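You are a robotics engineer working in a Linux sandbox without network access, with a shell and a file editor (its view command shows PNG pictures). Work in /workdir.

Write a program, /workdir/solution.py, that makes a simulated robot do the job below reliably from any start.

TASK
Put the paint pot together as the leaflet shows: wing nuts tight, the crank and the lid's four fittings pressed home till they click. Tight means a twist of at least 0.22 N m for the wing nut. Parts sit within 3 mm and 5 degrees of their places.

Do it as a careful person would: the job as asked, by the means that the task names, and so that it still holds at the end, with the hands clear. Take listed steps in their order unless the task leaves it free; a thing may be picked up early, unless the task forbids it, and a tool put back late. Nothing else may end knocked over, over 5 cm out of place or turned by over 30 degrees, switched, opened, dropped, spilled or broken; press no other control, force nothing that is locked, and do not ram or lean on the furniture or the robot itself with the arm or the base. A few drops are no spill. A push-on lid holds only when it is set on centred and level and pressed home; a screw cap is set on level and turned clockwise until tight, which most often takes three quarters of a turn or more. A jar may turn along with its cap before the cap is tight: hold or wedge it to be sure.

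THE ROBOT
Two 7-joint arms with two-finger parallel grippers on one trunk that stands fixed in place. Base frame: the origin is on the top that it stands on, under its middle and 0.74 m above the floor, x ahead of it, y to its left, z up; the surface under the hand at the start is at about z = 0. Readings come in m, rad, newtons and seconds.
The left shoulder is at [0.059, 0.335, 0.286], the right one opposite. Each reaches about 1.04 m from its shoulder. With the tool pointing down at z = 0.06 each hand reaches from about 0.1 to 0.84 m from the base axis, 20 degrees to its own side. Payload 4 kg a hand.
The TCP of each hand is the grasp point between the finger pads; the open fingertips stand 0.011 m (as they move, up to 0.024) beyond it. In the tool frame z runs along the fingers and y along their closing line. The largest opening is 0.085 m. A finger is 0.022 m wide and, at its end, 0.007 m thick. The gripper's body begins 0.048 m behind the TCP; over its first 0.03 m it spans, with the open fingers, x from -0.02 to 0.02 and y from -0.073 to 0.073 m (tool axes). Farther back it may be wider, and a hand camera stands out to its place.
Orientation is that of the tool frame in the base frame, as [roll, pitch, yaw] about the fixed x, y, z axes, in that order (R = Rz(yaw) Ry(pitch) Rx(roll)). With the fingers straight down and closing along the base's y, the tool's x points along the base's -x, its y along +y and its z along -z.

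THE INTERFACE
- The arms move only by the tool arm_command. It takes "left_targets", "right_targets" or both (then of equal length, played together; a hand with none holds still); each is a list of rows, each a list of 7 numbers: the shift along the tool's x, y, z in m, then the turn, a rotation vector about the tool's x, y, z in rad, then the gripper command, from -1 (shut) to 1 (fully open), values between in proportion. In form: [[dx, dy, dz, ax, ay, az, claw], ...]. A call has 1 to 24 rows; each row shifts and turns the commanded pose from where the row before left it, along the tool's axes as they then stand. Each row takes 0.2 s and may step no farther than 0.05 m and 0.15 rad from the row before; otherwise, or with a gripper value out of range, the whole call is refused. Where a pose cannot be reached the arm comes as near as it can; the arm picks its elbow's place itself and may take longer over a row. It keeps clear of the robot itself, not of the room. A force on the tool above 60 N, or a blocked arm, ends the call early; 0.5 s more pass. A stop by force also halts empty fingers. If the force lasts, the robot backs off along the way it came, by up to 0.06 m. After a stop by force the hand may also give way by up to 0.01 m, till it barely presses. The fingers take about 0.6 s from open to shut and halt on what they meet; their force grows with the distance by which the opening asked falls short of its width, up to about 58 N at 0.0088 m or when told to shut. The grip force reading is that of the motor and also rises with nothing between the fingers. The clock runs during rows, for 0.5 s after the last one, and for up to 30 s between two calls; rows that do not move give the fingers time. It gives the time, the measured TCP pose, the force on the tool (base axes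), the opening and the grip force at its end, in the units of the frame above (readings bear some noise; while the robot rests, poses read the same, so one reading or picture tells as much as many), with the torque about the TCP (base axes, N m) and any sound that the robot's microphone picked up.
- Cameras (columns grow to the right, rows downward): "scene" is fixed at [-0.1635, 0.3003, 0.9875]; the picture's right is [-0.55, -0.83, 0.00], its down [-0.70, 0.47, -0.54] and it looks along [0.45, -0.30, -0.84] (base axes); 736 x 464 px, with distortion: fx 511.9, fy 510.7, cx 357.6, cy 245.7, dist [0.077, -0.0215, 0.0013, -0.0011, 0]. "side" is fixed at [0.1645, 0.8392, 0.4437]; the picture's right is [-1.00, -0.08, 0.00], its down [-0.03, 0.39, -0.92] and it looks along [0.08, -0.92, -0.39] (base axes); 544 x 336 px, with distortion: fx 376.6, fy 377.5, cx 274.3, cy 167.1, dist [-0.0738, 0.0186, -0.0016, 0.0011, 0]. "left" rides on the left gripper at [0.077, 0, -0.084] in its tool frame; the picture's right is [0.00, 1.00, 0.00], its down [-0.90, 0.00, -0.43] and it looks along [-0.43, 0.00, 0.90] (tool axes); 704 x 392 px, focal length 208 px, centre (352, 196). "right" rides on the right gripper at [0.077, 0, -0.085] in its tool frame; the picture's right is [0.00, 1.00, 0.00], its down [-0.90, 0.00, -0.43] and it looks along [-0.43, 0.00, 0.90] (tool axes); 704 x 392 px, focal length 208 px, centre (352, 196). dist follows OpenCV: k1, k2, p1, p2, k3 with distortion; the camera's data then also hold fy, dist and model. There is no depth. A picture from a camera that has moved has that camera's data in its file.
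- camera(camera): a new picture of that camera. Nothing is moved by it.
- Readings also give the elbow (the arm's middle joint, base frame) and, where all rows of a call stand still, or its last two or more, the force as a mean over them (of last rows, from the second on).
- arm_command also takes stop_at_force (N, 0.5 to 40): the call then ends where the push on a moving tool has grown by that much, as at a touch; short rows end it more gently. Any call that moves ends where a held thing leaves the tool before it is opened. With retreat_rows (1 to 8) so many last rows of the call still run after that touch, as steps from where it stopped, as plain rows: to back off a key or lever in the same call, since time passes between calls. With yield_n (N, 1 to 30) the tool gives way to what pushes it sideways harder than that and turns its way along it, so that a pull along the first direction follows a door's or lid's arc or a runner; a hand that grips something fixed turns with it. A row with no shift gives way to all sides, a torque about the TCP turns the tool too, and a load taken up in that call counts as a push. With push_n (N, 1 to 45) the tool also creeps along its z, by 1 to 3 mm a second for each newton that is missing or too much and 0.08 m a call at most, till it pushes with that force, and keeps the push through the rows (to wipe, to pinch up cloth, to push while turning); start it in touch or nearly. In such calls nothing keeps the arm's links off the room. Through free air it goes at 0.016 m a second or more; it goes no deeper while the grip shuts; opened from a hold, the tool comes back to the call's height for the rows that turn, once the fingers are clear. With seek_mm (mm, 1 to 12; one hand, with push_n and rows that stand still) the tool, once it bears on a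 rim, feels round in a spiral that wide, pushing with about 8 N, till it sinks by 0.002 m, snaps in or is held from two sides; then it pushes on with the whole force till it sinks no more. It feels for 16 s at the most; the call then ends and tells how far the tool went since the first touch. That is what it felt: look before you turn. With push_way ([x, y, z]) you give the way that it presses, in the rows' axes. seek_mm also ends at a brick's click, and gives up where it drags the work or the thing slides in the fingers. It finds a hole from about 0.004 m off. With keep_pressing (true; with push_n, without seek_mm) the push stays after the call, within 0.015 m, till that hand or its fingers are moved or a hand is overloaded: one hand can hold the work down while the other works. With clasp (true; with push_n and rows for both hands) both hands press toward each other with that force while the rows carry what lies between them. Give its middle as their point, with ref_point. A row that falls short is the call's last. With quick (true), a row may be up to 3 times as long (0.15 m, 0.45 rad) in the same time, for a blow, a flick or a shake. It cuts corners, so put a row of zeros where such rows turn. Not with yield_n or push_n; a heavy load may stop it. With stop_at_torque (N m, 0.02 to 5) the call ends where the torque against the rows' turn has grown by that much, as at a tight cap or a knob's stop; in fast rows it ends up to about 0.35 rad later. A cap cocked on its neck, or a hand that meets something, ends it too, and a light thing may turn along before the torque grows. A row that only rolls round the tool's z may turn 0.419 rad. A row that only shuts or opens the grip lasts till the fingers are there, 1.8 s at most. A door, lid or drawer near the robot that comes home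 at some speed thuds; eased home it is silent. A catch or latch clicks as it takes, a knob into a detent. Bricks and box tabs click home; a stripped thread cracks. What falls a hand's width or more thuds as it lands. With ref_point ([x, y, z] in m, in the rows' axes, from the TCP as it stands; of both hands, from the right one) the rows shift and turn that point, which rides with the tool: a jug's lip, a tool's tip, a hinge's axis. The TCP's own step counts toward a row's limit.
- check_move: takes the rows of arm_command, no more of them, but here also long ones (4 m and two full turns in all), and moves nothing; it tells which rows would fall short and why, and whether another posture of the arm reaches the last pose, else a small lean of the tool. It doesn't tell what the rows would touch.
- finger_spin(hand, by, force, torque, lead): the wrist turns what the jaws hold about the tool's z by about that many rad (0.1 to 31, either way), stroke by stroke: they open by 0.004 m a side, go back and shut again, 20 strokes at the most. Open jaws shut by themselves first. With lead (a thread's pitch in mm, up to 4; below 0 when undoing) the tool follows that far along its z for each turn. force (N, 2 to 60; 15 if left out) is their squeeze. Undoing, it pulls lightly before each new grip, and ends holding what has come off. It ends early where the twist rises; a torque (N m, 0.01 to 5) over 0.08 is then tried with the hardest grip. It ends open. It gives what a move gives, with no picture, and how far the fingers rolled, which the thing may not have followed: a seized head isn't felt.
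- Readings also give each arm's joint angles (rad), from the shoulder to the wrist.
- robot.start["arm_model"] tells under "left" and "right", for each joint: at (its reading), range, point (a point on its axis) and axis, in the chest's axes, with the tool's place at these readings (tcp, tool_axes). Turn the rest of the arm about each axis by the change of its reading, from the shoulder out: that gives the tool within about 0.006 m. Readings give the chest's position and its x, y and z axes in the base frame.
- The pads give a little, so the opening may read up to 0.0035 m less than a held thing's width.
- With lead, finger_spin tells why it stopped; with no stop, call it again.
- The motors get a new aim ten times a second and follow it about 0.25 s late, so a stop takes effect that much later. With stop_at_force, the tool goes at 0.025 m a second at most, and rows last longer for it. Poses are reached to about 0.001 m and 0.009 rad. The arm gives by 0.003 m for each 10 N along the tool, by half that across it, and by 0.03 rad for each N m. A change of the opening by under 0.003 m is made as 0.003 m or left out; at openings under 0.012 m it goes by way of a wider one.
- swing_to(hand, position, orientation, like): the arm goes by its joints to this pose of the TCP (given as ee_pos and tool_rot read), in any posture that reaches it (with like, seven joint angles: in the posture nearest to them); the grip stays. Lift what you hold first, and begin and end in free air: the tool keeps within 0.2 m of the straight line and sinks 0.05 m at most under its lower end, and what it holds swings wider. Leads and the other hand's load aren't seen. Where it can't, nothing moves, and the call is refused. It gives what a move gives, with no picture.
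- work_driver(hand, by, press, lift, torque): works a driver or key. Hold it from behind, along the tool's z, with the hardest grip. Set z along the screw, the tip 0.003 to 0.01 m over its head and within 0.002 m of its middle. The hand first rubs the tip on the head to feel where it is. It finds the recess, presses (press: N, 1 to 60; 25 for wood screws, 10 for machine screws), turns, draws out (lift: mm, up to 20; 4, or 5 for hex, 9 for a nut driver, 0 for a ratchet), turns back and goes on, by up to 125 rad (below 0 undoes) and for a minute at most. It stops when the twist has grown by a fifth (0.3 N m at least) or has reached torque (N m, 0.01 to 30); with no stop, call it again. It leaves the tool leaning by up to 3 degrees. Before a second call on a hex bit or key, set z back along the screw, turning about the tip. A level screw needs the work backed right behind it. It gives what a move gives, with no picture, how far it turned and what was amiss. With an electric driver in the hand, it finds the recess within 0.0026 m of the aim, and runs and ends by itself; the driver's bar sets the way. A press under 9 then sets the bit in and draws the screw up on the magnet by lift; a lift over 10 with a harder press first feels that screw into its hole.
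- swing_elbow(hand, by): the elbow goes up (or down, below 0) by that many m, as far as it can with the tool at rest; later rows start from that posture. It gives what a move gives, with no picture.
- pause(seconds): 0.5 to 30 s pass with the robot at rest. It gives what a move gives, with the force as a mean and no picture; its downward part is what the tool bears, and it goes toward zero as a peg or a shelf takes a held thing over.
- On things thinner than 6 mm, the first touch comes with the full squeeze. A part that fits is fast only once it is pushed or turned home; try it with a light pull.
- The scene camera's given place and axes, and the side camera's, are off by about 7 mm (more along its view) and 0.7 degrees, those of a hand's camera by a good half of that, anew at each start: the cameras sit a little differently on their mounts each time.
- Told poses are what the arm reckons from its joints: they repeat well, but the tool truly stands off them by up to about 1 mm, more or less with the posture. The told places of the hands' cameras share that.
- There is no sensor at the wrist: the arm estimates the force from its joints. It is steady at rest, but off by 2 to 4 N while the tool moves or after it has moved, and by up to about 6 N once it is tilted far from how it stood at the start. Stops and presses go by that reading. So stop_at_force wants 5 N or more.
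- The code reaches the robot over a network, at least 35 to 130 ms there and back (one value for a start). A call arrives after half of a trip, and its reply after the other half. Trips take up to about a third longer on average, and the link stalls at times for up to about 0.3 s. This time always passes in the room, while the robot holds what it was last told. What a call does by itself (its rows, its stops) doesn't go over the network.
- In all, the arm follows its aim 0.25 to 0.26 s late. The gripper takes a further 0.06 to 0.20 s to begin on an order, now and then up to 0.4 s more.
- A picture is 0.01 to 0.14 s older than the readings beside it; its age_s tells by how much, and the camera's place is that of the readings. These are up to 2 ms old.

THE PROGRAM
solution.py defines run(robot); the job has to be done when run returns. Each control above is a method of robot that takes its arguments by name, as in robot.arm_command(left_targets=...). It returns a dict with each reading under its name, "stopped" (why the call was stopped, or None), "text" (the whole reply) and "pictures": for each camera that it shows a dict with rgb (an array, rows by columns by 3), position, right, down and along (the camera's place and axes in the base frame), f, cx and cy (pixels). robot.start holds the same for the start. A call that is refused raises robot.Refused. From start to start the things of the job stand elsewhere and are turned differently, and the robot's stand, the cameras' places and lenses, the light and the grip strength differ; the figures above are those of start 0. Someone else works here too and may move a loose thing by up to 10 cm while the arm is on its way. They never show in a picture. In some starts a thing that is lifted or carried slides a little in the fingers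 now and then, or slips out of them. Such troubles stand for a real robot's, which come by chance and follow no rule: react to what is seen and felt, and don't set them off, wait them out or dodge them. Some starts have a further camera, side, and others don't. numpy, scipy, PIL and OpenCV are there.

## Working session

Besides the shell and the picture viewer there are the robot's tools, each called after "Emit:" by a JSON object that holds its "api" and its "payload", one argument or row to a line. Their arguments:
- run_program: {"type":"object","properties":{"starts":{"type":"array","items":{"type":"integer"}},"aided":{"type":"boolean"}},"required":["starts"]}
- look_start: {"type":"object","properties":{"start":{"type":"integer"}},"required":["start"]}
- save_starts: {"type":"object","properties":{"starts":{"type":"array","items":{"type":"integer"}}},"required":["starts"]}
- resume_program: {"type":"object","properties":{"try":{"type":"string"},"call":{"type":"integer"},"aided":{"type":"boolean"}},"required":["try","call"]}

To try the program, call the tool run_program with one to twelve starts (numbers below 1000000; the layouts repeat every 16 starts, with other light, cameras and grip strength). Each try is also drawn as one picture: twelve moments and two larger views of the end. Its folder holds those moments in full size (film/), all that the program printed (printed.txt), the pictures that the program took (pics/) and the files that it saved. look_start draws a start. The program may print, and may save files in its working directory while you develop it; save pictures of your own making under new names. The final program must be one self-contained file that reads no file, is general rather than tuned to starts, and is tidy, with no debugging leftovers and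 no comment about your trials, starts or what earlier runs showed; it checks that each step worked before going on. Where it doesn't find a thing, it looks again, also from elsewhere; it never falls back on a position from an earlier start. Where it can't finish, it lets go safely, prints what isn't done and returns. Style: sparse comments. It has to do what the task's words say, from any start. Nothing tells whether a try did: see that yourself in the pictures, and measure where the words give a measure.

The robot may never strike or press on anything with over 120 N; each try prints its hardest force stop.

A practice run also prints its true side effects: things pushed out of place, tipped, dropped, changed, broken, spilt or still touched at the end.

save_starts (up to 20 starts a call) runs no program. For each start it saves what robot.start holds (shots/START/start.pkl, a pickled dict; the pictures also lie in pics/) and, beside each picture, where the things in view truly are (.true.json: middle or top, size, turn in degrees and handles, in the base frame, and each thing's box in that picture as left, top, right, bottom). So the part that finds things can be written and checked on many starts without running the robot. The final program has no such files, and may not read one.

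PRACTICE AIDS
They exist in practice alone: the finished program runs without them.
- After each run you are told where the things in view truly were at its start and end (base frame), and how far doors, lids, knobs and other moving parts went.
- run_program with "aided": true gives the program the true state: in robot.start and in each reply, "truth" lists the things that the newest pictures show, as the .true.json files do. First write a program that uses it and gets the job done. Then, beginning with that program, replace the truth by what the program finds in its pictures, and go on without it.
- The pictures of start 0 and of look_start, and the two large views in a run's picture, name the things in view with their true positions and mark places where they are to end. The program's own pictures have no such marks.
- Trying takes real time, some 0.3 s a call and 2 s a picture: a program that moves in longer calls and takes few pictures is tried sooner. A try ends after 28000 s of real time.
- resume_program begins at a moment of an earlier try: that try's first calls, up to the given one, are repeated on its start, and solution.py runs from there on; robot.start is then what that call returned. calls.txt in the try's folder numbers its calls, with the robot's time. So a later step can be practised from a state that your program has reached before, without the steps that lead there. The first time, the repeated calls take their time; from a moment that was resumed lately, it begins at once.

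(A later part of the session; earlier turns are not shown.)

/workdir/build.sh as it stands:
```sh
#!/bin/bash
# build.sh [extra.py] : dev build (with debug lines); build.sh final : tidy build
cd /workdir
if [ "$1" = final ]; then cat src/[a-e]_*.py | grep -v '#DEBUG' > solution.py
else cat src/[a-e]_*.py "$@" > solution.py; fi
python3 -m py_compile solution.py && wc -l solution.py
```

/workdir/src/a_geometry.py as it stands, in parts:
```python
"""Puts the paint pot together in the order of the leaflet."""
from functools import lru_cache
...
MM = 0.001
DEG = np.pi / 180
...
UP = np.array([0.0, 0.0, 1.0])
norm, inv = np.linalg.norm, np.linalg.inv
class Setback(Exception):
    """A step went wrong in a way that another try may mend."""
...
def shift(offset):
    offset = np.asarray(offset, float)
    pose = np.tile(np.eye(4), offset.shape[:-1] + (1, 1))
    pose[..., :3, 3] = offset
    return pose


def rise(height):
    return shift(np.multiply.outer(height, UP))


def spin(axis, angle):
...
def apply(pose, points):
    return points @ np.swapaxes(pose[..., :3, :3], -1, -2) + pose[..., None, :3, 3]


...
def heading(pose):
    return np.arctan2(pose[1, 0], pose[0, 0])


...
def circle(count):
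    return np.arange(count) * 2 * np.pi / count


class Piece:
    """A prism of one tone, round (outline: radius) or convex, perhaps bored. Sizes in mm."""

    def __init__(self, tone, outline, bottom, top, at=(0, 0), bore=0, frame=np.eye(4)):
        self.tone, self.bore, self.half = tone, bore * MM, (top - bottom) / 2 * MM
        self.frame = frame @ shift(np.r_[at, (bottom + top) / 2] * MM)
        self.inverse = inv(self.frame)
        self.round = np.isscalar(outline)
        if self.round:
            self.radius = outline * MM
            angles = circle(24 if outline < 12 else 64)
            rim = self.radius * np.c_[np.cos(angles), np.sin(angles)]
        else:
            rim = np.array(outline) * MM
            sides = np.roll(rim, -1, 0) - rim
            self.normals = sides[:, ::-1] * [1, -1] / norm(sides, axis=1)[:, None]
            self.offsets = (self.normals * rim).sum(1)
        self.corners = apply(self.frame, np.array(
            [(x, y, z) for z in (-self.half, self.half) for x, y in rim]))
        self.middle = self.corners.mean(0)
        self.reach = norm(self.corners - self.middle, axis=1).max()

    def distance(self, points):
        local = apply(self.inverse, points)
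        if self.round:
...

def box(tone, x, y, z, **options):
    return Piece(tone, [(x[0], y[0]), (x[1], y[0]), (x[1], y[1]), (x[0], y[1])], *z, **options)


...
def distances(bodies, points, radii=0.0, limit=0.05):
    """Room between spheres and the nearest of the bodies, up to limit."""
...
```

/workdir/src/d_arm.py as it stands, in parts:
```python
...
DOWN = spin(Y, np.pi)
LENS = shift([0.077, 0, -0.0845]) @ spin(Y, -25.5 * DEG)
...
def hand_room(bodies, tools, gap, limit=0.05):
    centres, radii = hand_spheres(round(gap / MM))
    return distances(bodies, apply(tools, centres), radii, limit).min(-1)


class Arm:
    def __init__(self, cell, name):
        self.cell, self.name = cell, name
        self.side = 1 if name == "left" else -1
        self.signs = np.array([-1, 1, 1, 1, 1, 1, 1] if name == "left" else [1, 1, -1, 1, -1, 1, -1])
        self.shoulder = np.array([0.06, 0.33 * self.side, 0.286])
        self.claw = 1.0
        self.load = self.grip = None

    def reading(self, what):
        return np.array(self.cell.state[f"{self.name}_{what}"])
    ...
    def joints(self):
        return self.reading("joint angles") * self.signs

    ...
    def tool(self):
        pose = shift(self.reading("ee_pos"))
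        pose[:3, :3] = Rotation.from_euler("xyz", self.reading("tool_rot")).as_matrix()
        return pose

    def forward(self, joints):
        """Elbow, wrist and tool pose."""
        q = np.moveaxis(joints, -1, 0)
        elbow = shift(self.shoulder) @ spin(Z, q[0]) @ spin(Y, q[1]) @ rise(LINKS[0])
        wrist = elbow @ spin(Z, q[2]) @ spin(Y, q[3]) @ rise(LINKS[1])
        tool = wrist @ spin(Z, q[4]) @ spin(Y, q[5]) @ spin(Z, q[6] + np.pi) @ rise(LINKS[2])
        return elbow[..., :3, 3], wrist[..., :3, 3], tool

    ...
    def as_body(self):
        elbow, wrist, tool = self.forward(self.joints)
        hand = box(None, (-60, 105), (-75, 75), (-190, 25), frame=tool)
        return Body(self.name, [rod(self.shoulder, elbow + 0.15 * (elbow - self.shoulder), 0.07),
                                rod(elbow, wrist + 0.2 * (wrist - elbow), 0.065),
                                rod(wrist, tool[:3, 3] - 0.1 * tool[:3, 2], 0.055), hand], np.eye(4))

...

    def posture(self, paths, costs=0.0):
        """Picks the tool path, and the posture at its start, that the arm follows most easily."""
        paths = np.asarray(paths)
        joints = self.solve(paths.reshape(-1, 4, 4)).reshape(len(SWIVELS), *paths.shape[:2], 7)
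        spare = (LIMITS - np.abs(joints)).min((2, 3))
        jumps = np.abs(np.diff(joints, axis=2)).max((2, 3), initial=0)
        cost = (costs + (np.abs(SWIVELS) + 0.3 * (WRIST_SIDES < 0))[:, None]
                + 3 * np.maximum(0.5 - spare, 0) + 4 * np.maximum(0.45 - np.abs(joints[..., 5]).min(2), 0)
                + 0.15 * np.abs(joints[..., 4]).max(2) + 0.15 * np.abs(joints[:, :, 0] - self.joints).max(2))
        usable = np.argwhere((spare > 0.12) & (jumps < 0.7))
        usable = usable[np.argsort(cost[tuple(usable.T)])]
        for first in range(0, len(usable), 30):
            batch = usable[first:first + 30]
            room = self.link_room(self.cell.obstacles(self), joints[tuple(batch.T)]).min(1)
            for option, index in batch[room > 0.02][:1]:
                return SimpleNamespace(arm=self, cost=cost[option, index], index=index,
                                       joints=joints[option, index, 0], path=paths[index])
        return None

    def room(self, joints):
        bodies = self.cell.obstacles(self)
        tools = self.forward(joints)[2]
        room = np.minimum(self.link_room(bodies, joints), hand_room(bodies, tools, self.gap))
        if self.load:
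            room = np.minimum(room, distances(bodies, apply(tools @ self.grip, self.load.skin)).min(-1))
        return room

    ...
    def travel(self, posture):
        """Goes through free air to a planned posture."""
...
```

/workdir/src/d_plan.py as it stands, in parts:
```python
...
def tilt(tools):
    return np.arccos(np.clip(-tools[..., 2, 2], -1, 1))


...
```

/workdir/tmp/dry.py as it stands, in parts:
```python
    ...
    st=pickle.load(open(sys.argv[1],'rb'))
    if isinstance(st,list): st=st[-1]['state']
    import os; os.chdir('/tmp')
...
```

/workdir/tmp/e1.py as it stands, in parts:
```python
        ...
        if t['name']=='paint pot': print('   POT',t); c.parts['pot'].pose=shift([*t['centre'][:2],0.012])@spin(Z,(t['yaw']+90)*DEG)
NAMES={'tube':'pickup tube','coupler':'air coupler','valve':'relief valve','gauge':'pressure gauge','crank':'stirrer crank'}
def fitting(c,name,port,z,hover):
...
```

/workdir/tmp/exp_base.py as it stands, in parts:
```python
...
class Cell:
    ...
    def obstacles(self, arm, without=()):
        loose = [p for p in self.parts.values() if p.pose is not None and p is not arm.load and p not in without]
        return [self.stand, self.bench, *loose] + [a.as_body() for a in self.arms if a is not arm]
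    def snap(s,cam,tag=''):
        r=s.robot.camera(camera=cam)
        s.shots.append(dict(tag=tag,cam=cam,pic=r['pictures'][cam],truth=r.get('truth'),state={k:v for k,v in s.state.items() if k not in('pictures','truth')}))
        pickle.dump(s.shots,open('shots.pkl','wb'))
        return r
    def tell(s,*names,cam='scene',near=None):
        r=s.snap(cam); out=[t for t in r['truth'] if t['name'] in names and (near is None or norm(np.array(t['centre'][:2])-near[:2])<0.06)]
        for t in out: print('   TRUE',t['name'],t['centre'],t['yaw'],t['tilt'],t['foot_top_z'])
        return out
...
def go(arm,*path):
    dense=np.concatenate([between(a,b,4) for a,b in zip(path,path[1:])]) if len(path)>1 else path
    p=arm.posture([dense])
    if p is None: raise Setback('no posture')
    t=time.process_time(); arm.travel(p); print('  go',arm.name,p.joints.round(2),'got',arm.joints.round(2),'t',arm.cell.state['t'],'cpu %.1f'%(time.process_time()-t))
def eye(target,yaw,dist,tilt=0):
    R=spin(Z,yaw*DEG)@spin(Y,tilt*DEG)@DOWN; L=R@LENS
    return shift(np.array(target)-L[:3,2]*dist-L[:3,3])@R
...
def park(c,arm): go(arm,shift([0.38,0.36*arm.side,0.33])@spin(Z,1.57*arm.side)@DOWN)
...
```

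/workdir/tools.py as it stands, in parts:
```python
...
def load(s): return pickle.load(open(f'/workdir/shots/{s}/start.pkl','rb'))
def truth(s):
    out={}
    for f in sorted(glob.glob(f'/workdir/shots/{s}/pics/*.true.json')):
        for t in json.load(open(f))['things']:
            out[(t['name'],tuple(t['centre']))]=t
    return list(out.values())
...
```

View /workdir/tmp/a.png

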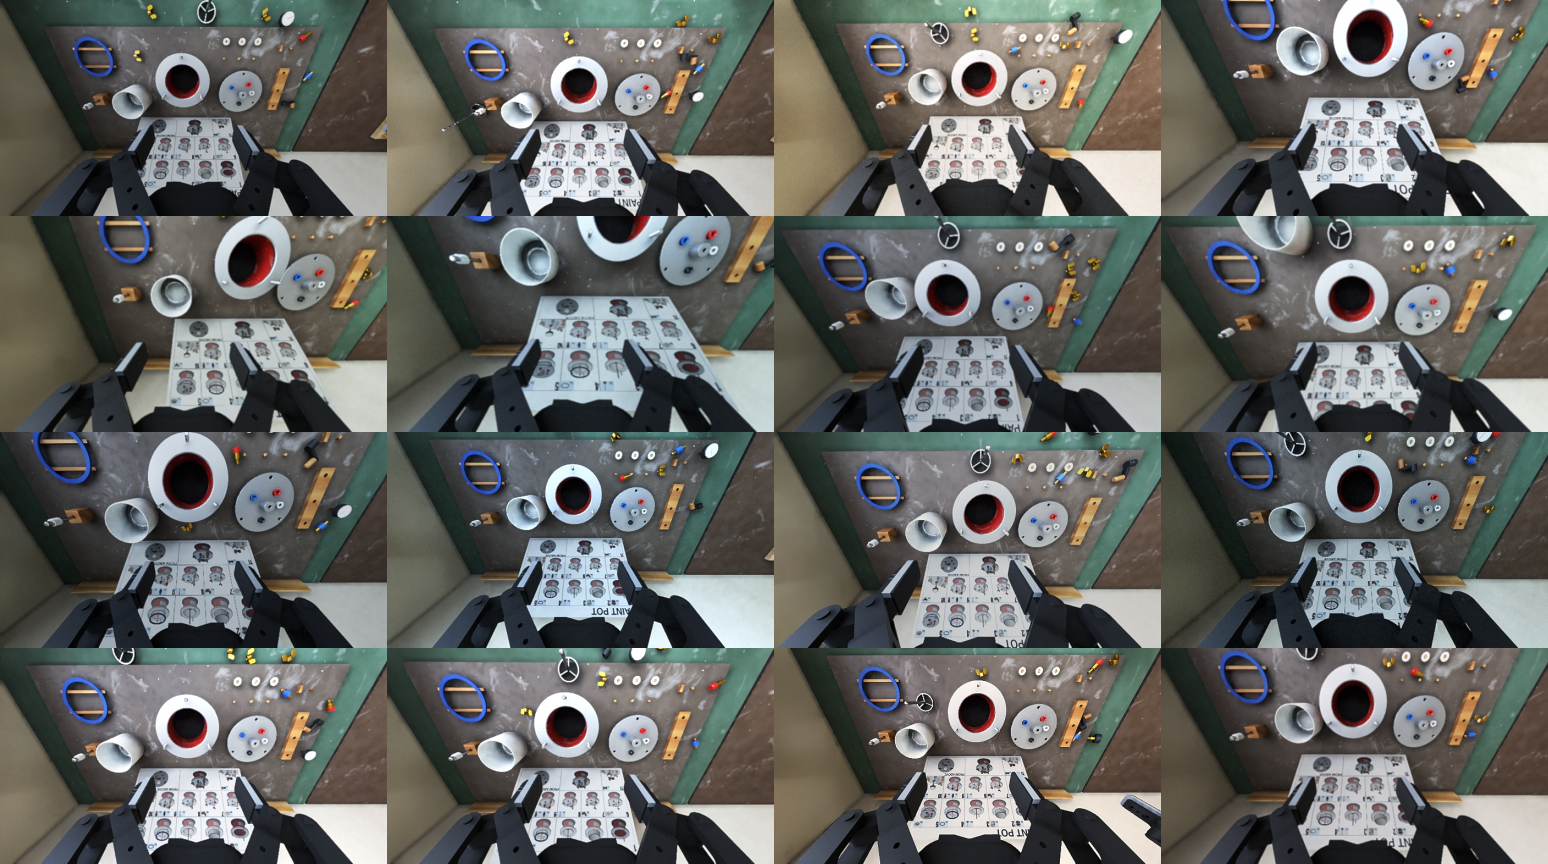

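```bash
cd /workdir; python3 - <<'EOF'
s=open('src/a_geometry.py').read()
a=s.index('class Piece:'); b=s.index('def box(')
s=s[:a]+'''def prism_faces(rim, half):
    """Outward normals and offsets of an upright prism's faces, the two caps last."""
    sides = np.roll(rim, -1, 0) - rim
    normals = sides[:, ::-1] * [1, -1] / norm(sides, axis=1)[:, None]
    return (np.vstack([np.c_[normals, np.zeros(len(rim))], UP, -UP]),
            np.r_[(normals * rim).sum(1), half, half])


def crossing(normals, offsets, start, rays):
    """Where rays enter and leave a convex solid, in ray lengths."""
    slopes = rays @ normals.T + 1e-12
    lengths = (offsets - normals @ start) / slopes
    return np.where(slopes < 0, lengths, 0).max(1), np.where(slopes > 0, lengths, 1).min(1)


class Piece:
    """A prism of one tone, round (outline: radius) or convex, perhaps bored. Sizes in mm."""

    def __init__(self, tone, outline, bottom, top, at=(0, 0), bore=0, frame=np.eye(4)):
        self.tone, self.bore, self.half = tone, bore * MM, (top - bottom) / 2 * MM
        self.frame = frame @ shift(np.r_[at, (bottom + top) / 2] * MM)
        self.inverse = inv(self.frame)
        self.round = np.isscalar(outline)
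        if self.round:
            self.radius = outline * MM
            angles = circle(24 if outline < 12 else 72)
            rim = self.radius * np.c_[np.cos(angles), np.sin(angles)]
        else:
            rim = np.array(outline) * MM
        self.normals, self.offsets = prism_faces(rim, self.half)
        self.corners = apply(self.frame, np.array(
            [(x, y, z) for z in (-self.half, self.half) for x, y in rim]))
        self.middle = self.corners.mean(0)
        self.reach = norm(self.corners - self.middle, axis=1).max()

    def distance(self, points):
        local = apply(self.inverse, points)
        if self.round:
            radial = np.hypot(local[:, 0], local[:, 1])
            side = radial - self.radius
            if self.bore:
                side = np.maximum(side, self.bore - radial)
        else:
            side = (local @ self.normals[:-2].T - self.offsets[:-2]).max(1)
        cap = np.abs(local[:, 2]) - self.half
        return (np.hypot(np.maximum(side, 0), np.maximum(cap, 0))
                + np.minimum(np.maximum(side, cap), 0))

    def blocks(self, eye, points):
        """Which of the points it hides from the eye."""
        start = apply(self.inverse, eye[None])[0]
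        rays = apply(self.inverse, points) - start
        enter, leave = crossing(self.normals, self.offsets - 0.0002, start, rays)
        if not self.bore:
            return enter < leave
        first, last = crossing(self.normals[:-2], self.bore + 0.0002, start, rays)
        return (enter < leave) & ((enter < first) | (leave > last))

    def skin(self):
        rims = self.corners.reshape(2, -1, 3)[:, ::2 if self.round else 1]
        return np.linspace(rims[0], rims[1], 2 + int(self.half / 0.008)).reshape(-1, 3)


'''+s[b:]
s=s.rstrip('\n')+'''


def in_line_of_sight(centres, radii, eye, points):
    """For each point and each sphere, whether the line from the eye to the point meets it."""
    rays, centres = points - eye, centres - eye
    lengths = norm(rays, axis=1)[:, None]
    along = rays @ centres.T / lengths
    nearest = np.clip(along, 0, lengths)
    return (centres * centres).sum(1) - 2 * nearest * along + nearest ** 2 < radii ** 2


def hidden(bodies, eye, points):
    """Which of the points lie behind one of the bodies."""
    result = np.zeros(len(points), bool)
    for body in bodies:
        start, local = apply(inv(body.pose), eye[None])[0], apply(inv(body.pose), points)
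        near = in_line_of_sight(*body.bounds, start, local)
        for k in np.flatnonzero(near.any(0)):
            asked = near[:, k] & ~result
            result[asked] = body.pieces[k].blocks(start, local[asked])
    return result
'''
s=s.replace('''        self.reach = norm(self.corners - self.middle, axis=1).max()

    def centre''','''        self.reach = norm(self.corners - self.middle, axis=1).max()
        self.bounds = np.array([p.middle for p in pieces]), np.array([p.reach for p in pieces])

    def centre''')
open('src/a_geometry.py','w').write(s)
s=open('src/d_arm.py').read()
s=s.replace('''        elbow, wrist, tool = self.forward(self.joints)
        hand = box(''','''        (elbow, wrist, _), tool = self.forward(self.joints), self.tool
        hand = box(''')
s=s.replace('''        tools = self.forward(joints)[2]
        room = np.min''','''        model_error = self.tool[:3, 3] - self.forward(self.joints)[2][:3, 3]
        nearness = np.exp(-norm(joints - self.joints, axis=1))
        tools = shift(np.outer(nearness, model_error)) @ self.forward(joints)[2]
        room = np.min''')
s=s.replace('''        self.load = self.grip = None
''','''        self.load = self.grip = None
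        self.mount = np.zeros(6)
''')
open('src/d_arm.py','w').write(s)
EOF
cat > tmp/e2.py <<'EOF'

SIGHT = LENS @ spin(Y, 15 * DEG)
def snap2(c,arm,tag):
    c.snap(arm.name,tag)
def glance(c, arms, points, distance, seen=(), steepest=40, turning=0.0,tag=''):
    target = points.mean(0)
    slants, azimuths = np.array([(0, 0)] + list(product(np.arange(20, steepest + 1, 20) * DEG, circle(12)))).T
    eyes = shift(target) @ spin(Z, azimuths) @ spin(Y, slants) @ rise(distance) @ DOWN
    best = None
    for arm in arms:
        bodies = c.obstacles(arm)
        solid = [b for b in bodies if distances([b], points, limit=0.01).max() > 0.001]
        costs = np.array([4 * hidden(solid, eye[:3, 3], points).mean() for eye in eyes]) + 0.5 * slants
        for pose in seen:
            way = target - pose[:3, 3]
            costs += 3 * np.maximum(1.0 - np.arccos(np.clip(eyes[:, :3, 2] @ way / norm(way), -1, 1)), 0)
        tools = (eyes[:, None] @ spin(Z, circle(12)) @ inv(SIGHT)).reshape(-1, 4, 4)
        costs = np.repeat(costs, 12) + 2 * norm(tools[:, :3, 3] - arm.tool[:3, 3], axis=1)
        for pose in seen:
            costs += turning * np.maximum((tools @ LENS)[:, :3, 0] @ pose[:3, 0], 0)
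        free = hand_room(bodies, tools, arm.gap, 0.03) > 0.025
        posture = arm.posture(tools[free, None], costs[free], haste=0.6) if free.any() else None
        if posture and (best is None or posture.cost < best.cost): best = posture
    if best is None: raise Setback('no view')
    best.arm.travel(best); snap2(c,best.arm,tag)
    return best.arm.tool @ LENS
TN={'pot liner':'liner','paint stirrer':'stirrer','lid gasket':'gasket','pot lid':'lid','paint pot':'pot','pickup tube':'tube'}
def run(robot):
    c=Cell(robot); L,R=c.arms; tr={}
    for t in robot.start['truth']: tr[(t['name'],tuple(t['centre']))]=t
    P=np.array([t['centre'] for t in tr.values() if t['name']=='paint pot'][0])*[1,1,0]; c.bench.pose=shift(P); c.parts['pot'].pose=shift(P+UP*0.012)
    def at(x,y,side): return shift([x,y,0.24])@spin(Z,side*np.pi/2)@spin(Y,10*DEG)@DOWN
    t0=time.process_time()
    for arm,ys in ((L,(0.4,)),(R,(0.0,-0.14,-0.28,-0.42)),(L,(0.26,0.12))):
        for k,y in enumerate(ys):
            eye_=shift([0.2 if round(y/0.14)%2 else 0.36,y,0.33])@spin(Z,-arm.side*np.pi/2)@DOWN
            try: go(arm,eye_@inv(SIGHT)); snap2(c,arm,'survey')
            except Setback as e: print('FAIL',e)
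    for s in c.shots:
        for t in s['truth']: tr[(t['name'],tuple(t['centre']))]=t
    for t in tr.values():
        if t['name'] in TN and t['tilt']<5: c.parts[TN[t['name']]].pose=shift([*t['centre'][:2],t['foot_top_z'][0]])
    print('survey cpu',time.process_time()-t0)
    for arm,other in ((L,R),(R,L)):
        park(c,other); seen=[]
        for k in range(4):
            try: seen.append(glance(c,[arm],c.parts['lid'].centre()[None],0.21,seen,turning=4,tag='calib'))
            except Setback as e: print('FAIL',e)
        print(arm.name,[(round(np.degrees(heading(p))),round(np.degrees(tilt(p)))) for p in seen],c.state['t'])
    park(c,R); done=[]
    for t in sorted(tr.values(),key=lambda t:-t['centre'][1]):
        X0=np.array(t['centre'])
        if t['name'] in('pot lid','pot board','leaflet') or any(n==t['name'] and (norm(X0-x)<0.01 or n!='wing nut') for n,x in done): continue
        done.append((t['name'],X0)); arm,other=(L,R) if X0[1]>-0.02 else (R,L)
        if abs(other.tool[1,3])<0.34: park(c,other)
        seen=[]
        for k in range(2):
            try: seen.append(glance(c,[arm],X0[None],0.13+0.7*max(t['size']),seen,tag=t['name']))
            except Setback as e: print('FAIL',t['name'],e)
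        print(t['name'],[(round(np.degrees(heading(p))),round(np.degrees(tilt(p)))) for p in seen],c.state['t'])
    print('cpu',time.process_time()-t0)
EOF
python3 - <<'EOF'
s=open('/workdir/src/d_arm.py').read()
s=s.replace("def posture(self, paths, costs=0.0):","def posture(self, paths, costs=0.0, haste=0.15):").replace("+ 0.15 * np.abs(joints[:, :, 0] - self.joints).max(2))","+ haste * np.abs(joints[:, :, 0] - self.joints).max(2))")
open('/workdir/src/d_arm.py','w').write(s)
s=open('/workdir/tmp/exp_base.py').read()
s=s.replace("        pickle.dump(s.shots,open('shots.pkl','wb'))\n","        with open('shots.pk','ab') as f: pickle.dump(s.shots[-1],f)\n        s.shots[-1]['pic']=None\n")
open('/workdir/tmp/exp_base.py','w').write(s)
s=open('/workdir/tmp/dry.py').read()
s=s.replace("    if isinstance(st,list)","    if isinstance(st,dict): from tools import truth; st['truth']=truth(int(sys.argv[1].split('/')[1]))\n    if isinstance(st,list)")
open('/workdir/tmp/dry.py','w').write(s)
EOF
cat >> tools.py <<'EOF'
def shots(run):
    out=[]
    with open(f'/workdir/runs/{run}/shots.pk','rb') as f:
        try:
            while True: out.append(pickle.load(f))
        except EOFError: return out
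EOF
./build.sh tmp/exp_base.py tmp/e2.py; time python3 tmp/dry.py shots/2/start.pkl 2>&1 | cut -c1-230 | tail -70
```

```text
792 solution.py
  go left [-0.32 -0.31  0.    2.38  0.19  1.14 -1.98] got [-0.32 -0.31  0.    2.38  0.19  1.14 -1.98] t 14.0 cpu 0.0
  go right [ 0.98  0.6   0.    1.28 -0.1   1.42  2.57] got [ 0.98  0.6   0.    1.28 -0.1   1.42  2.57] t 29.6 cpu 0.0
  go right [ 1.93  0.26 -0.96  1.95  0.11  1.19  2.49] got [ 1.93  0.26 -0.96  1.95  0.11  1.19  2.49] t 33.0 cpu 0.0
  go right [ 0.51  0.18 -0.    1.94 -0.18  1.12  2.16] got [ 0.51  0.18 -0.    1.94 -0.18  1.12  2.16] t 37.8 cpu 0.0
  go right [ 0.19 -0.33 -0.    2.39 -0.2   1.13  1.85] got [ 0.19 -0.33 -0.    2.39 -0.2   1.13  1.85] t 39.8 cpu 0.0
  go left [-0.56  0.2   0.    1.91  0.17  1.14 -2.21] got [-0.56  0.2   0.    1.91  0.17  1.14 -2.21] t 41.8 cpu 0.0
  go left [-1.85  0.28  0.86  1.9  -0.12  1.21 -2.51] got [-1.85  0.28  0.86  1.9  -0.12  1.21 -2.51] t 46.2 cpu 0.0
survey cpu 0.178673195
  go right [-0.09  0.03  0.    1.75 -0.    1.36 -1.67] got [-0.09  0.03  0.    1.75 -0.    1.36 -1.67] t 57.2 cpu 0.0
left [(60, 15), (150, 15), (-117, 35), (-44, 53)] 77.0
  go left [ 0.09  0.03 -0.    1.75  0.    1.36  1.67] got [ 0.09  0.03 -0.    1.75  0.    1.36  1.67] t 82.5 cpu 0.0
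right [(120, 15), (30, 15), (-90, 55), (31, 28)] 104.0
  go right [-0.09  0.03  0.    1.75 -0.    1.36 -1.67] got [-0.09  0.03  0.    1.75 -0.    1.36 -1.67] t 116.2 cpu 0.1
pressure gauge [(-93, 18), (-136, 49)] 121.6
relief valve [(-90, 35), (-16, 49)] 125.7
stirrer crank [(-136, 49), (-46, 49)] 134.4
wing nut [(-76, 49), (-136, 53)] 139.7
nylon washer [(-136, 49), (-16, 53)] 145.6
air coupler [(-96, 30), (134, 53)] 152.7
  go left [ 0.09  0.03 -0.    1.75  0.    1.36  1.67] got [ 0.09  0.03 -0.    1.75  0.    1.36  1.67] t 159.4 cpu 0.3
paint pot [(120, 15), (70, 42)] 163.9
wing nut [(-85, 25), (14, 49)] 186.9
wing nut [(90, 35), (-150, 35)] 202.7
paint stirrer [(-174, 30), (119, 28)] 214.3
pot liner [(120, 15), (166, 49)] 220.1
lid gasket [(155, 25), (100, 42)] 227.4
pickup tube [(90, 15), (136, 53)] 233.0
cpu 6.0254418
real	0m6.409s
user	0m6.095s
sys	0m0.490s
```

Emit:
{"api": "run_program", "payload": {
  "starts": [16,17,18,19,21,23,25,26,27,28,30,31],
  "aided": true
}}

```text
start 16: the program ran to its end; ended at 214 s after 100 calls; force stops 0; side effects: none; picture: runs/022_start16/film.png
truly, at the start (base frame, m): pot liner middle [0.455, -0.345, 0.061], turned -90.0 degrees; paint stirrer middle [0.161, -0.068, 0.077], turned -130.0 degrees; lid gasket middle [0.3, -0.475, 0.025], turned -90.0 degrees; pot lid middle [0.43, 0.085, 0.04], turned -90.0 degrees; nylon washer middle [0.245, 0.005, 0.023], turned -90.0 degrees; nylon washer middle [0.245, 0.06, 0.023], turned -90.0 degrees; nylon washer middle [0.245, 0.115, 0.023], turned -90.0 degrees; wing nut middle [0.292, -0.316, 0.02], turned -177.0 degrees; wing nut middle [0.161, -0.249, 0.008], turned -161.0 degrees; wing nut middle [0.168, 0.13, 0.008], turned -146.0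 degrees; pressure gauge middle [0.183, 0.186, 0.02], turned -109.0 degrees; relief valve middle [0.227, 0.278, 0.02], turned 128.0 degrees; air coupler middle [0.366, 0.355, 0.009], turned 57.0 degrees; pickup tube middle [0.455, -0.485, 0.072], turned -90.0 degrees; stirrer crank middle [0.486, 0.308, 0.021], turned 110.0 degrees; paint pot middle [0.37, -0.145, 0.078], turned -90.0 degrees
truly, at the end (base frame, m): pot liner middle [0.455, -0.345, 0.061], turned -90.0 degrees; paint stirrer middle [0.161, -0.068, 0.077], turned -130.0 degrees; lid gasket middle [0.3, -0.475, 0.025], turned -90.0 degrees; pot lid middle [0.43, 0.085, 0.04], turned -90.0 degrees; nylon washer middle [0.245, 0.005, 0.023], turned -90.0 degrees; nylon washer middle [0.245, 0.06, 0.023], turned -90.0 degrees; nylon washer middle [0.245, 0.115, 0.023], turned -90.0 degrees; wing nut middle [0.292, -0.316, 0.02], turned -177.0 degrees; wing nut middle [0.161, -0.249, 0.008], turned -161.0 degrees; wing nut middle [0.168, 0.13, 0.008], turned -146.0 degrees; pressure gauge middle [0.1, 0.231, 0.02], turned -125.0 degrees; relief valve middle [0.227, 0.278, 0.02], turned 128.0 degrees; air coupler middle [0.366, 0.355, 0.009], turned 57.0 degrees; pickup tube middle [0.455, -0.485, 0.072], turned -90.0 degrees; stirrer crank middle [0.486, 0.308, 0.021], turned 110.0 degrees; paint pot middle [0.37, -0.145, 0.078], turned -90.0 degrees
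  go left [-0.32 -0.31  0.    2.38  0.19  1.14 -1.98] got [-0.25 -0.31 -0.04  2.37  0.18  1.14 -1.94] t 14.2 cpu 0.0
  go right [ 0.98  0.6   0.    1.28 -0.1   1.42  2.57] got [ 0.99  0.6  -0.02  1.28 -0.09  1.41  2.56] t 29.2 cpu 0.0
  go right [ 1.93  0.26 -0.96  1.95  0.11  1.19  2.49] got [ 1.97  0.22 -1.    1.98  0.09  1.19  2.5 ] t 32.6 cpu 0.0
  go right [ 0.51  0.18 -0.    1.94 -0.18  1.12  2.16] got [ 0.53  0.18 -0.03  1.94 -0.18  1.12  2.15] t 37.1 cpu 0.0
  go right [ 0.19 -0.33 -0.    2.39 -0.2   1.13  1.85] got [ 0.15 -0.33  0.02  2.39 -0.19  1.12  1.83] t 39.2 cpu 0.0
  go left [-0.56  0.2   0.    1.91  0.17  1.14 -2.21] got [-0.55  0.2  -0.    1.91  0.17  1.14 -2.2 ] t 41.3 cpu 0.0
  go left [-1.85  0.28  0.86  1.9  -0.12  1.21 -2.51] got [-1.84  0.25  0.83  1.92 -0.09  1.21 -2.54] t 45.3 cpu 0.0
survey cpu 0.304256493
  go right [-0.09  0.03  0.    1.75 -0.    1.36 -1.67] got [ 0.04  0.03 -0.14  1.75  0.    1.36 -1.68] t 56.1 cpu 0.0
left [(30, 15), (120, 15), (-140, 42), (-44, 49)] 74.2
  go left [ 0.09  0.03 -0.    1.75  0.    1.36  1.67] got [-0.    0.03  0.1   1.76  0.    1.35  1.66] t 81.2 cpu 0.0
right [(90, 15), (-180, 15), (-74, 49), (0, 25)] 103.6
  go right [-0.09  0.03  0.    1.75 -0.    1.36 -1.67] got [ 0.03  0.03 -0.13  1.76  0.01  1.35 -1.68] t 111.8 cpu 0.1
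air coupler [(-66, 30), (-135, 54)] 116.9
stirrer crank [(-60, 35), (44, 53)] 122.6
relief valve [(-106, 49), (-166, 49)] 129.9
pressure gauge [(-166, 49), (-76, 49)] 137.3
wing nut [(-106, 54), (76, 54)] 147.0
nylon washer [(36, 30), (-14, 49)] 153.2
  go left [ 0.09  0.03 -0.    1.75  0.    1.36  1.67] got [-0.03  0.03  0.13  1.75  0.    1.36  1.66] t 161.7 cpu 0.0
paint stirrer [(123, 18), (165, 53)] 167.1
paint pot [(120, 55), (36, 30)] 172.2
wing nut [(106, 53), (-45, 53)] 184.4
wing nut [(-95, 34), (163, 49)] 195.1
pot liner [(-90, 35), (14, 53)] 204.0
lid gasket [(-15, 53), (-106, 53)] 208.5
pickup tube [(-60, 35), (14, 53)] 214.2
cpu 4.951946770999999

start 17: the program ran to its end; ended at 213 s after 102 calls; force stops 0; side effects: none; picture: runs/022_start17/film.png
truly, at the start (base frame, m): pot liner middle [0.472, -0.363, 0.061], turned 71.0 degrees; paint stirrer middle [0.495, -0.576, 0.089], turned 143.0 degrees; lid gasket middle [0.3, -0.475, 0.025], turned -90.0 degrees; pot lid middle [0.43, 0.085, 0.04], turned -90.0 degrees; nylon washer middle [0.245, 0.005, 0.023], turned -90.0 degrees; nylon washer middle [0.245, 0.06, 0.023], turned -90.0 degrees; nylon washer middle [0.245, 0.115, 0.023], turned -90.0 degrees; wing nut middle [0.232, -0.181, 0.02], turned -147.0 degrees; wing nut middle [0.231, 0.299, 0.02], turned -67.0 degrees; wing nut middle [0.183, 0.187, 0.008], turned -56.0 degrees; pressure gauge middle [0.423, 0.301, 0.032], turned -148.0 degrees; relief valve middle [0.425, 0.202, 0.02], turned -45.0 degrees; air coupler middle [0.327, 0.29, 0.021], turned 150.0 degrees; pickup tube middle [0.455, -0.485, 0.072], turned -90.0 degrees; stirrer crank middle [0.294, 0.24, 0.021], turned 103.0 degrees; paint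 pot middle [0.37, -0.145, 0.078], turned -90.0 degrees
truly, at the end (base frame, m): pot liner middle [0.472, -0.363, 0.061], turned 71.0 degrees; paint stirrer middle [0.495, -0.576, 0.089], turned 143.0 degrees; lid gasket middle [0.3, -0.475, 0.025], turned -90.0 degrees; pot lid middle [0.43, 0.085, 0.04], turned -90.0 degrees; nylon washer middle [0.245, 0.005, 0.023], turned -90.0 degrees; nylon washer middle [0.245, 0.06, 0.023], turned -90.0 degrees; nylon washer middle [0.245, 0.115, 0.023], turned -90.0 degrees; wing nut middle [0.23, -0.182, 0.02], turned -147.0 degrees; wing nut middle [0.23, 0.301, 0.02], turned -67.0 degrees; wing nut middle [0.183, 0.187, 0.008], turned -56.0 degrees; pressure gauge middle [0.402, 0.293, 0.026], turned -115.0 degrees; relief valve middle [0.423, 0.2, 0.02], turned -121.0 degrees; air coupler middle [0.324, 0.284, 0.021], turned -122.0 degrees; pickup tube middle [0.455, -0.485, 0.072], turned -90.0 degrees; stirrer crank middle [0.294, 0.24, 0.021], turned 103.0 degrees
  go left [-0.32 -0.31  0.    2.38  0.19  1.14 -1.98] got [-0.25 -0.31 -0.05  2.37  0.18  1.14 -1.95] t 13.8 cpu 0.0
  go right [ 0.98  0.6   0.    1.28 -0.1   1.42  2.57] got [ 0.99  0.6  -0.03  1.28 -0.09  1.42  2.55] t 29.2 cpu 0.0
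  go right [ 1.93  0.26 -0.96  1.95  0.11  1.19  2.49] got [ 1.97  0.23 -1.01  1.98  0.1   1.2   2.48] t 32.6 cpu 0.0
  go right [ 0.51  0.18 -0.    1.94 -0.18  1.12  2.16] got [ 0.53  0.18 -0.03  1.94 -0.18  1.12  2.16] t 37.2 cpu 0.0
  go right [ 0.19 -0.33 -0.    2.39 -0.2   1.13  1.85] got [ 0.15 -0.33  0.02  2.39 -0.2   1.12  1.83] t 39.4 cpu 0.0
  go left [-0.56  0.2   0.    1.91  0.17  1.14 -2.21] got [-0.56  0.2  -0.    1.91  0.18  1.14 -2.21] t 41.6 cpu 0.0
  go left [-1.85  0.28  0.86  1.9  -0.12  1.21 -2.51] got [-1.83  0.25  0.82  1.92 -0.08  1.21 -2.55] t 45.8 cpu 0.0
survey cpu 0.289104573
  go right [-0.09  0.03  0.    1.75 -0.    1.36 -1.67] got [ 0.03  0.03 -0.13  1.76 -0.    1.35 -1.67] t 56.7 cpu 0.0
left [(30, 15), (120, 15), (-140, 42), (-43, 49)] 75.2
  go left [ 0.09  0.03 -0.    1.75  0.    1.36  1.67] got [-0.02  0.03  0.13  1.76 -0.    1.35  1.67] t 82.4 cpu 0.0
right [(90, 15), (-180, 15), (-73, 49), (46, 49)] 105.9
  go right [-0.09  0.03  0.    1.75 -0.    1.36 -1.67] got [-0.08  0.03 -0.01  1.75 -0.    1.36 -1.66] t 110.6 cpu 0.0
pressure gauge [(-120, 15), (-136, 49)] 116.8
wing nut [(-106, 49), (-166, 49)] 122.0
air coupler [(-126, 30), (-69, 42)] 127.9
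stirrer crank [(-125, 25), (164, 49)] 135.4
relief valve [(-120, 35), (-47, 49)] 143.0
wing nut [(-75, 53), (-165, 53)] 150.8
nylon washer [(-106, 54), (164, 53)] 157.1
  go left [ 0.09  0.03 -0.    1.75  0.    1.36  1.67] got [-0.06  0.03  0.16  1.76 -0.    1.35  1.67] t 161.6 cpu 0.0
paint pot [(120, 15), (70, 42)] 166.5
wing nut [(44, 53), (-60, 15)] 181.4
pot liner [(-60, 15), (-40, 42)] 192.3
lid gasket [(-95, 25), (174, 30)] 200.0
pickup tube [(-150, 35), (-40, 42)] 206.8
paint stirrer [(-61, 10), (-85, 34)] 212.4
cpu 4.9909050189999995

start 18: the program ran to its end; ended at 231 s after 102 calls; force stops 0; side effects: none; picture: runs/022_start18/film.png
truly, at the start (base frame, m): pot liner middle [0.4, -0.223, 0.061], turned -173.0 degrees; paint stirrer middle [0.232, -0.175, 0.089], turned -78.0 degrees; lid gasket middle [0.3, -0.375, 0.025], turned -90.0 degrees; pot lid middle [0.43, 0.185, 0.04], turned -90.0 degrees; nylon washer middle [0.245, 0.105, 0.023], turned -90.0 degrees; nylon washer middle [0.245, 0.16, 0.023], turned -90.0 degrees; nylon washer middle [0.245, 0.215, 0.023], turned -90.0 degrees; wing nut middle [0.17, -0.073, 0.008], turned 102.0 degrees; wing nut middle [0.236, -0.06, 0.02], turned -168.0 degrees; wing nut middle [0.266, 0.258, 0.02], turned -92.0 degrees; pressure gauge middle [0.245, 0.416, 0.032], turned 112.0 degrees; relief valve middle [0.492, 0.408, 0.02], turned 12.0 degrees; air coupler middle [0.281, 0.083, 0.021], turned 135.0 degrees; pickup tube middle [0.455, -0.385, 0.072], turned -90.0 degrees; stirrer crank middle [0.208, 0.262, 0.019], turned 35.0 degrees; paint pot middle [0.37, -0.045, 0.078], turned -90.0 degrees
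truly, at the end (base frame, m): pot liner middle [0.4, -0.223, 0.061], turned -173.0 degrees; paint stirrer middle [0.232, -0.175, 0.089], turned -78.0 degrees; lid gasket middle [0.3, -0.375, 0.025], turned -90.0 degrees; pot lid middle [0.43, 0.185, 0.04], turned -90.0 degrees; nylon washer middle [0.245, 0.105, 0.023], turned -90.0 degrees; nylon washer middle [0.245, 0.16, 0.023], turned -90.0 degrees; nylon washer middle [0.245, 0.215, 0.023], turned -90.0 degrees; wing nut middle [0.17, -0.073, 0.008], turned 102.0 degrees; wing nut middle [0.236, -0.06, 0.02], turned -168.0 degrees; wing nut middle [0.266, 0.258, 0.02], turned -92.0 degrees; pressure gauge middle [0.245, 0.416, 0.032], turned 112.0 degrees; relief valve middle [0.492, 0.408, 0.02], turned 12.0 degrees; air coupler middle [0.281, 0.083, 0.021], turned 135.0 degrees; pickup tube middle [0.455, -0.385, 0.072], turned -90.0 degrees; stirrer crank middle [0.208, 0.262, 0.019], turned 35.0 degrees; paint pot middle [0.37, -0.045, 0.078], turned -90.0 degrees
  go left [-0.32 -0.31  0.    2.38  0.19  1.14 -1.98] got [-0.27 -0.31 -0.03  2.38  0.18  1.14 -1.95] t 7.1 cpu 0.0
  go right [ 0.98  0.6   0.    1.28 -0.1   1.42  2.57] got [ 0.99  0.6  -0.02  1.28 -0.09  1.42  2.56] t 22.1 cpu 0.0
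  go right [ 1.93  0.26 -0.96  1.95  0.11  1.19  2.49] got [ 1.96  0.22 -1.    1.98  0.09  1.19  2.49] t 25.5 cpu 0.0
  go right [ 0.51  0.18 -0.    1.94 -0.18  1.12  2.16] got [ 0.52  0.18 -0.02  1.94 -0.18  1.12  2.16] t 30.0 cpu 0.0
  go right [ 0.19 -0.33 -0.    2.39 -0.2   1.13  1.85] got [ 0.15 -0.33  0.02  2.39 -0.19  1.12  1.82] t 32.1 cpu 0.0
  go left [-0.56  0.2   0.    1.91  0.17  1.14 -2.21] got [-0.55  0.2   0.    1.91  0.17  1.13 -2.21] t 34.3 cpu 0.0
  go left [-1.85  0.28  0.86  1.9  -0.12  1.21 -2.51] got [-1.83  0.25  0.82  1.92 -0.09  1.21 -2.54] t 38.4 cpu 0.0
survey cpu 0.295254205
  go right [-0.09  0.03  0.    1.75 -0.    1.36 -1.67] got [ 0.02  0.03 -0.12  1.75  0.    1.36 -1.67] t 49.3 cpu 0.0
left [(60, 15), (150, 15), (-117, 35), (-44, 53)] 69.3
  go left [ 0.09  0.03 -0.    1.75  0.    1.36  1.67] got [ 0.02  0.03  0.08  1.75 -0.    1.35  1.67] t 74.9 cpu 0.0
right [(120, 15), (30, 15), (-90, 55), (31, 28)] 97.2
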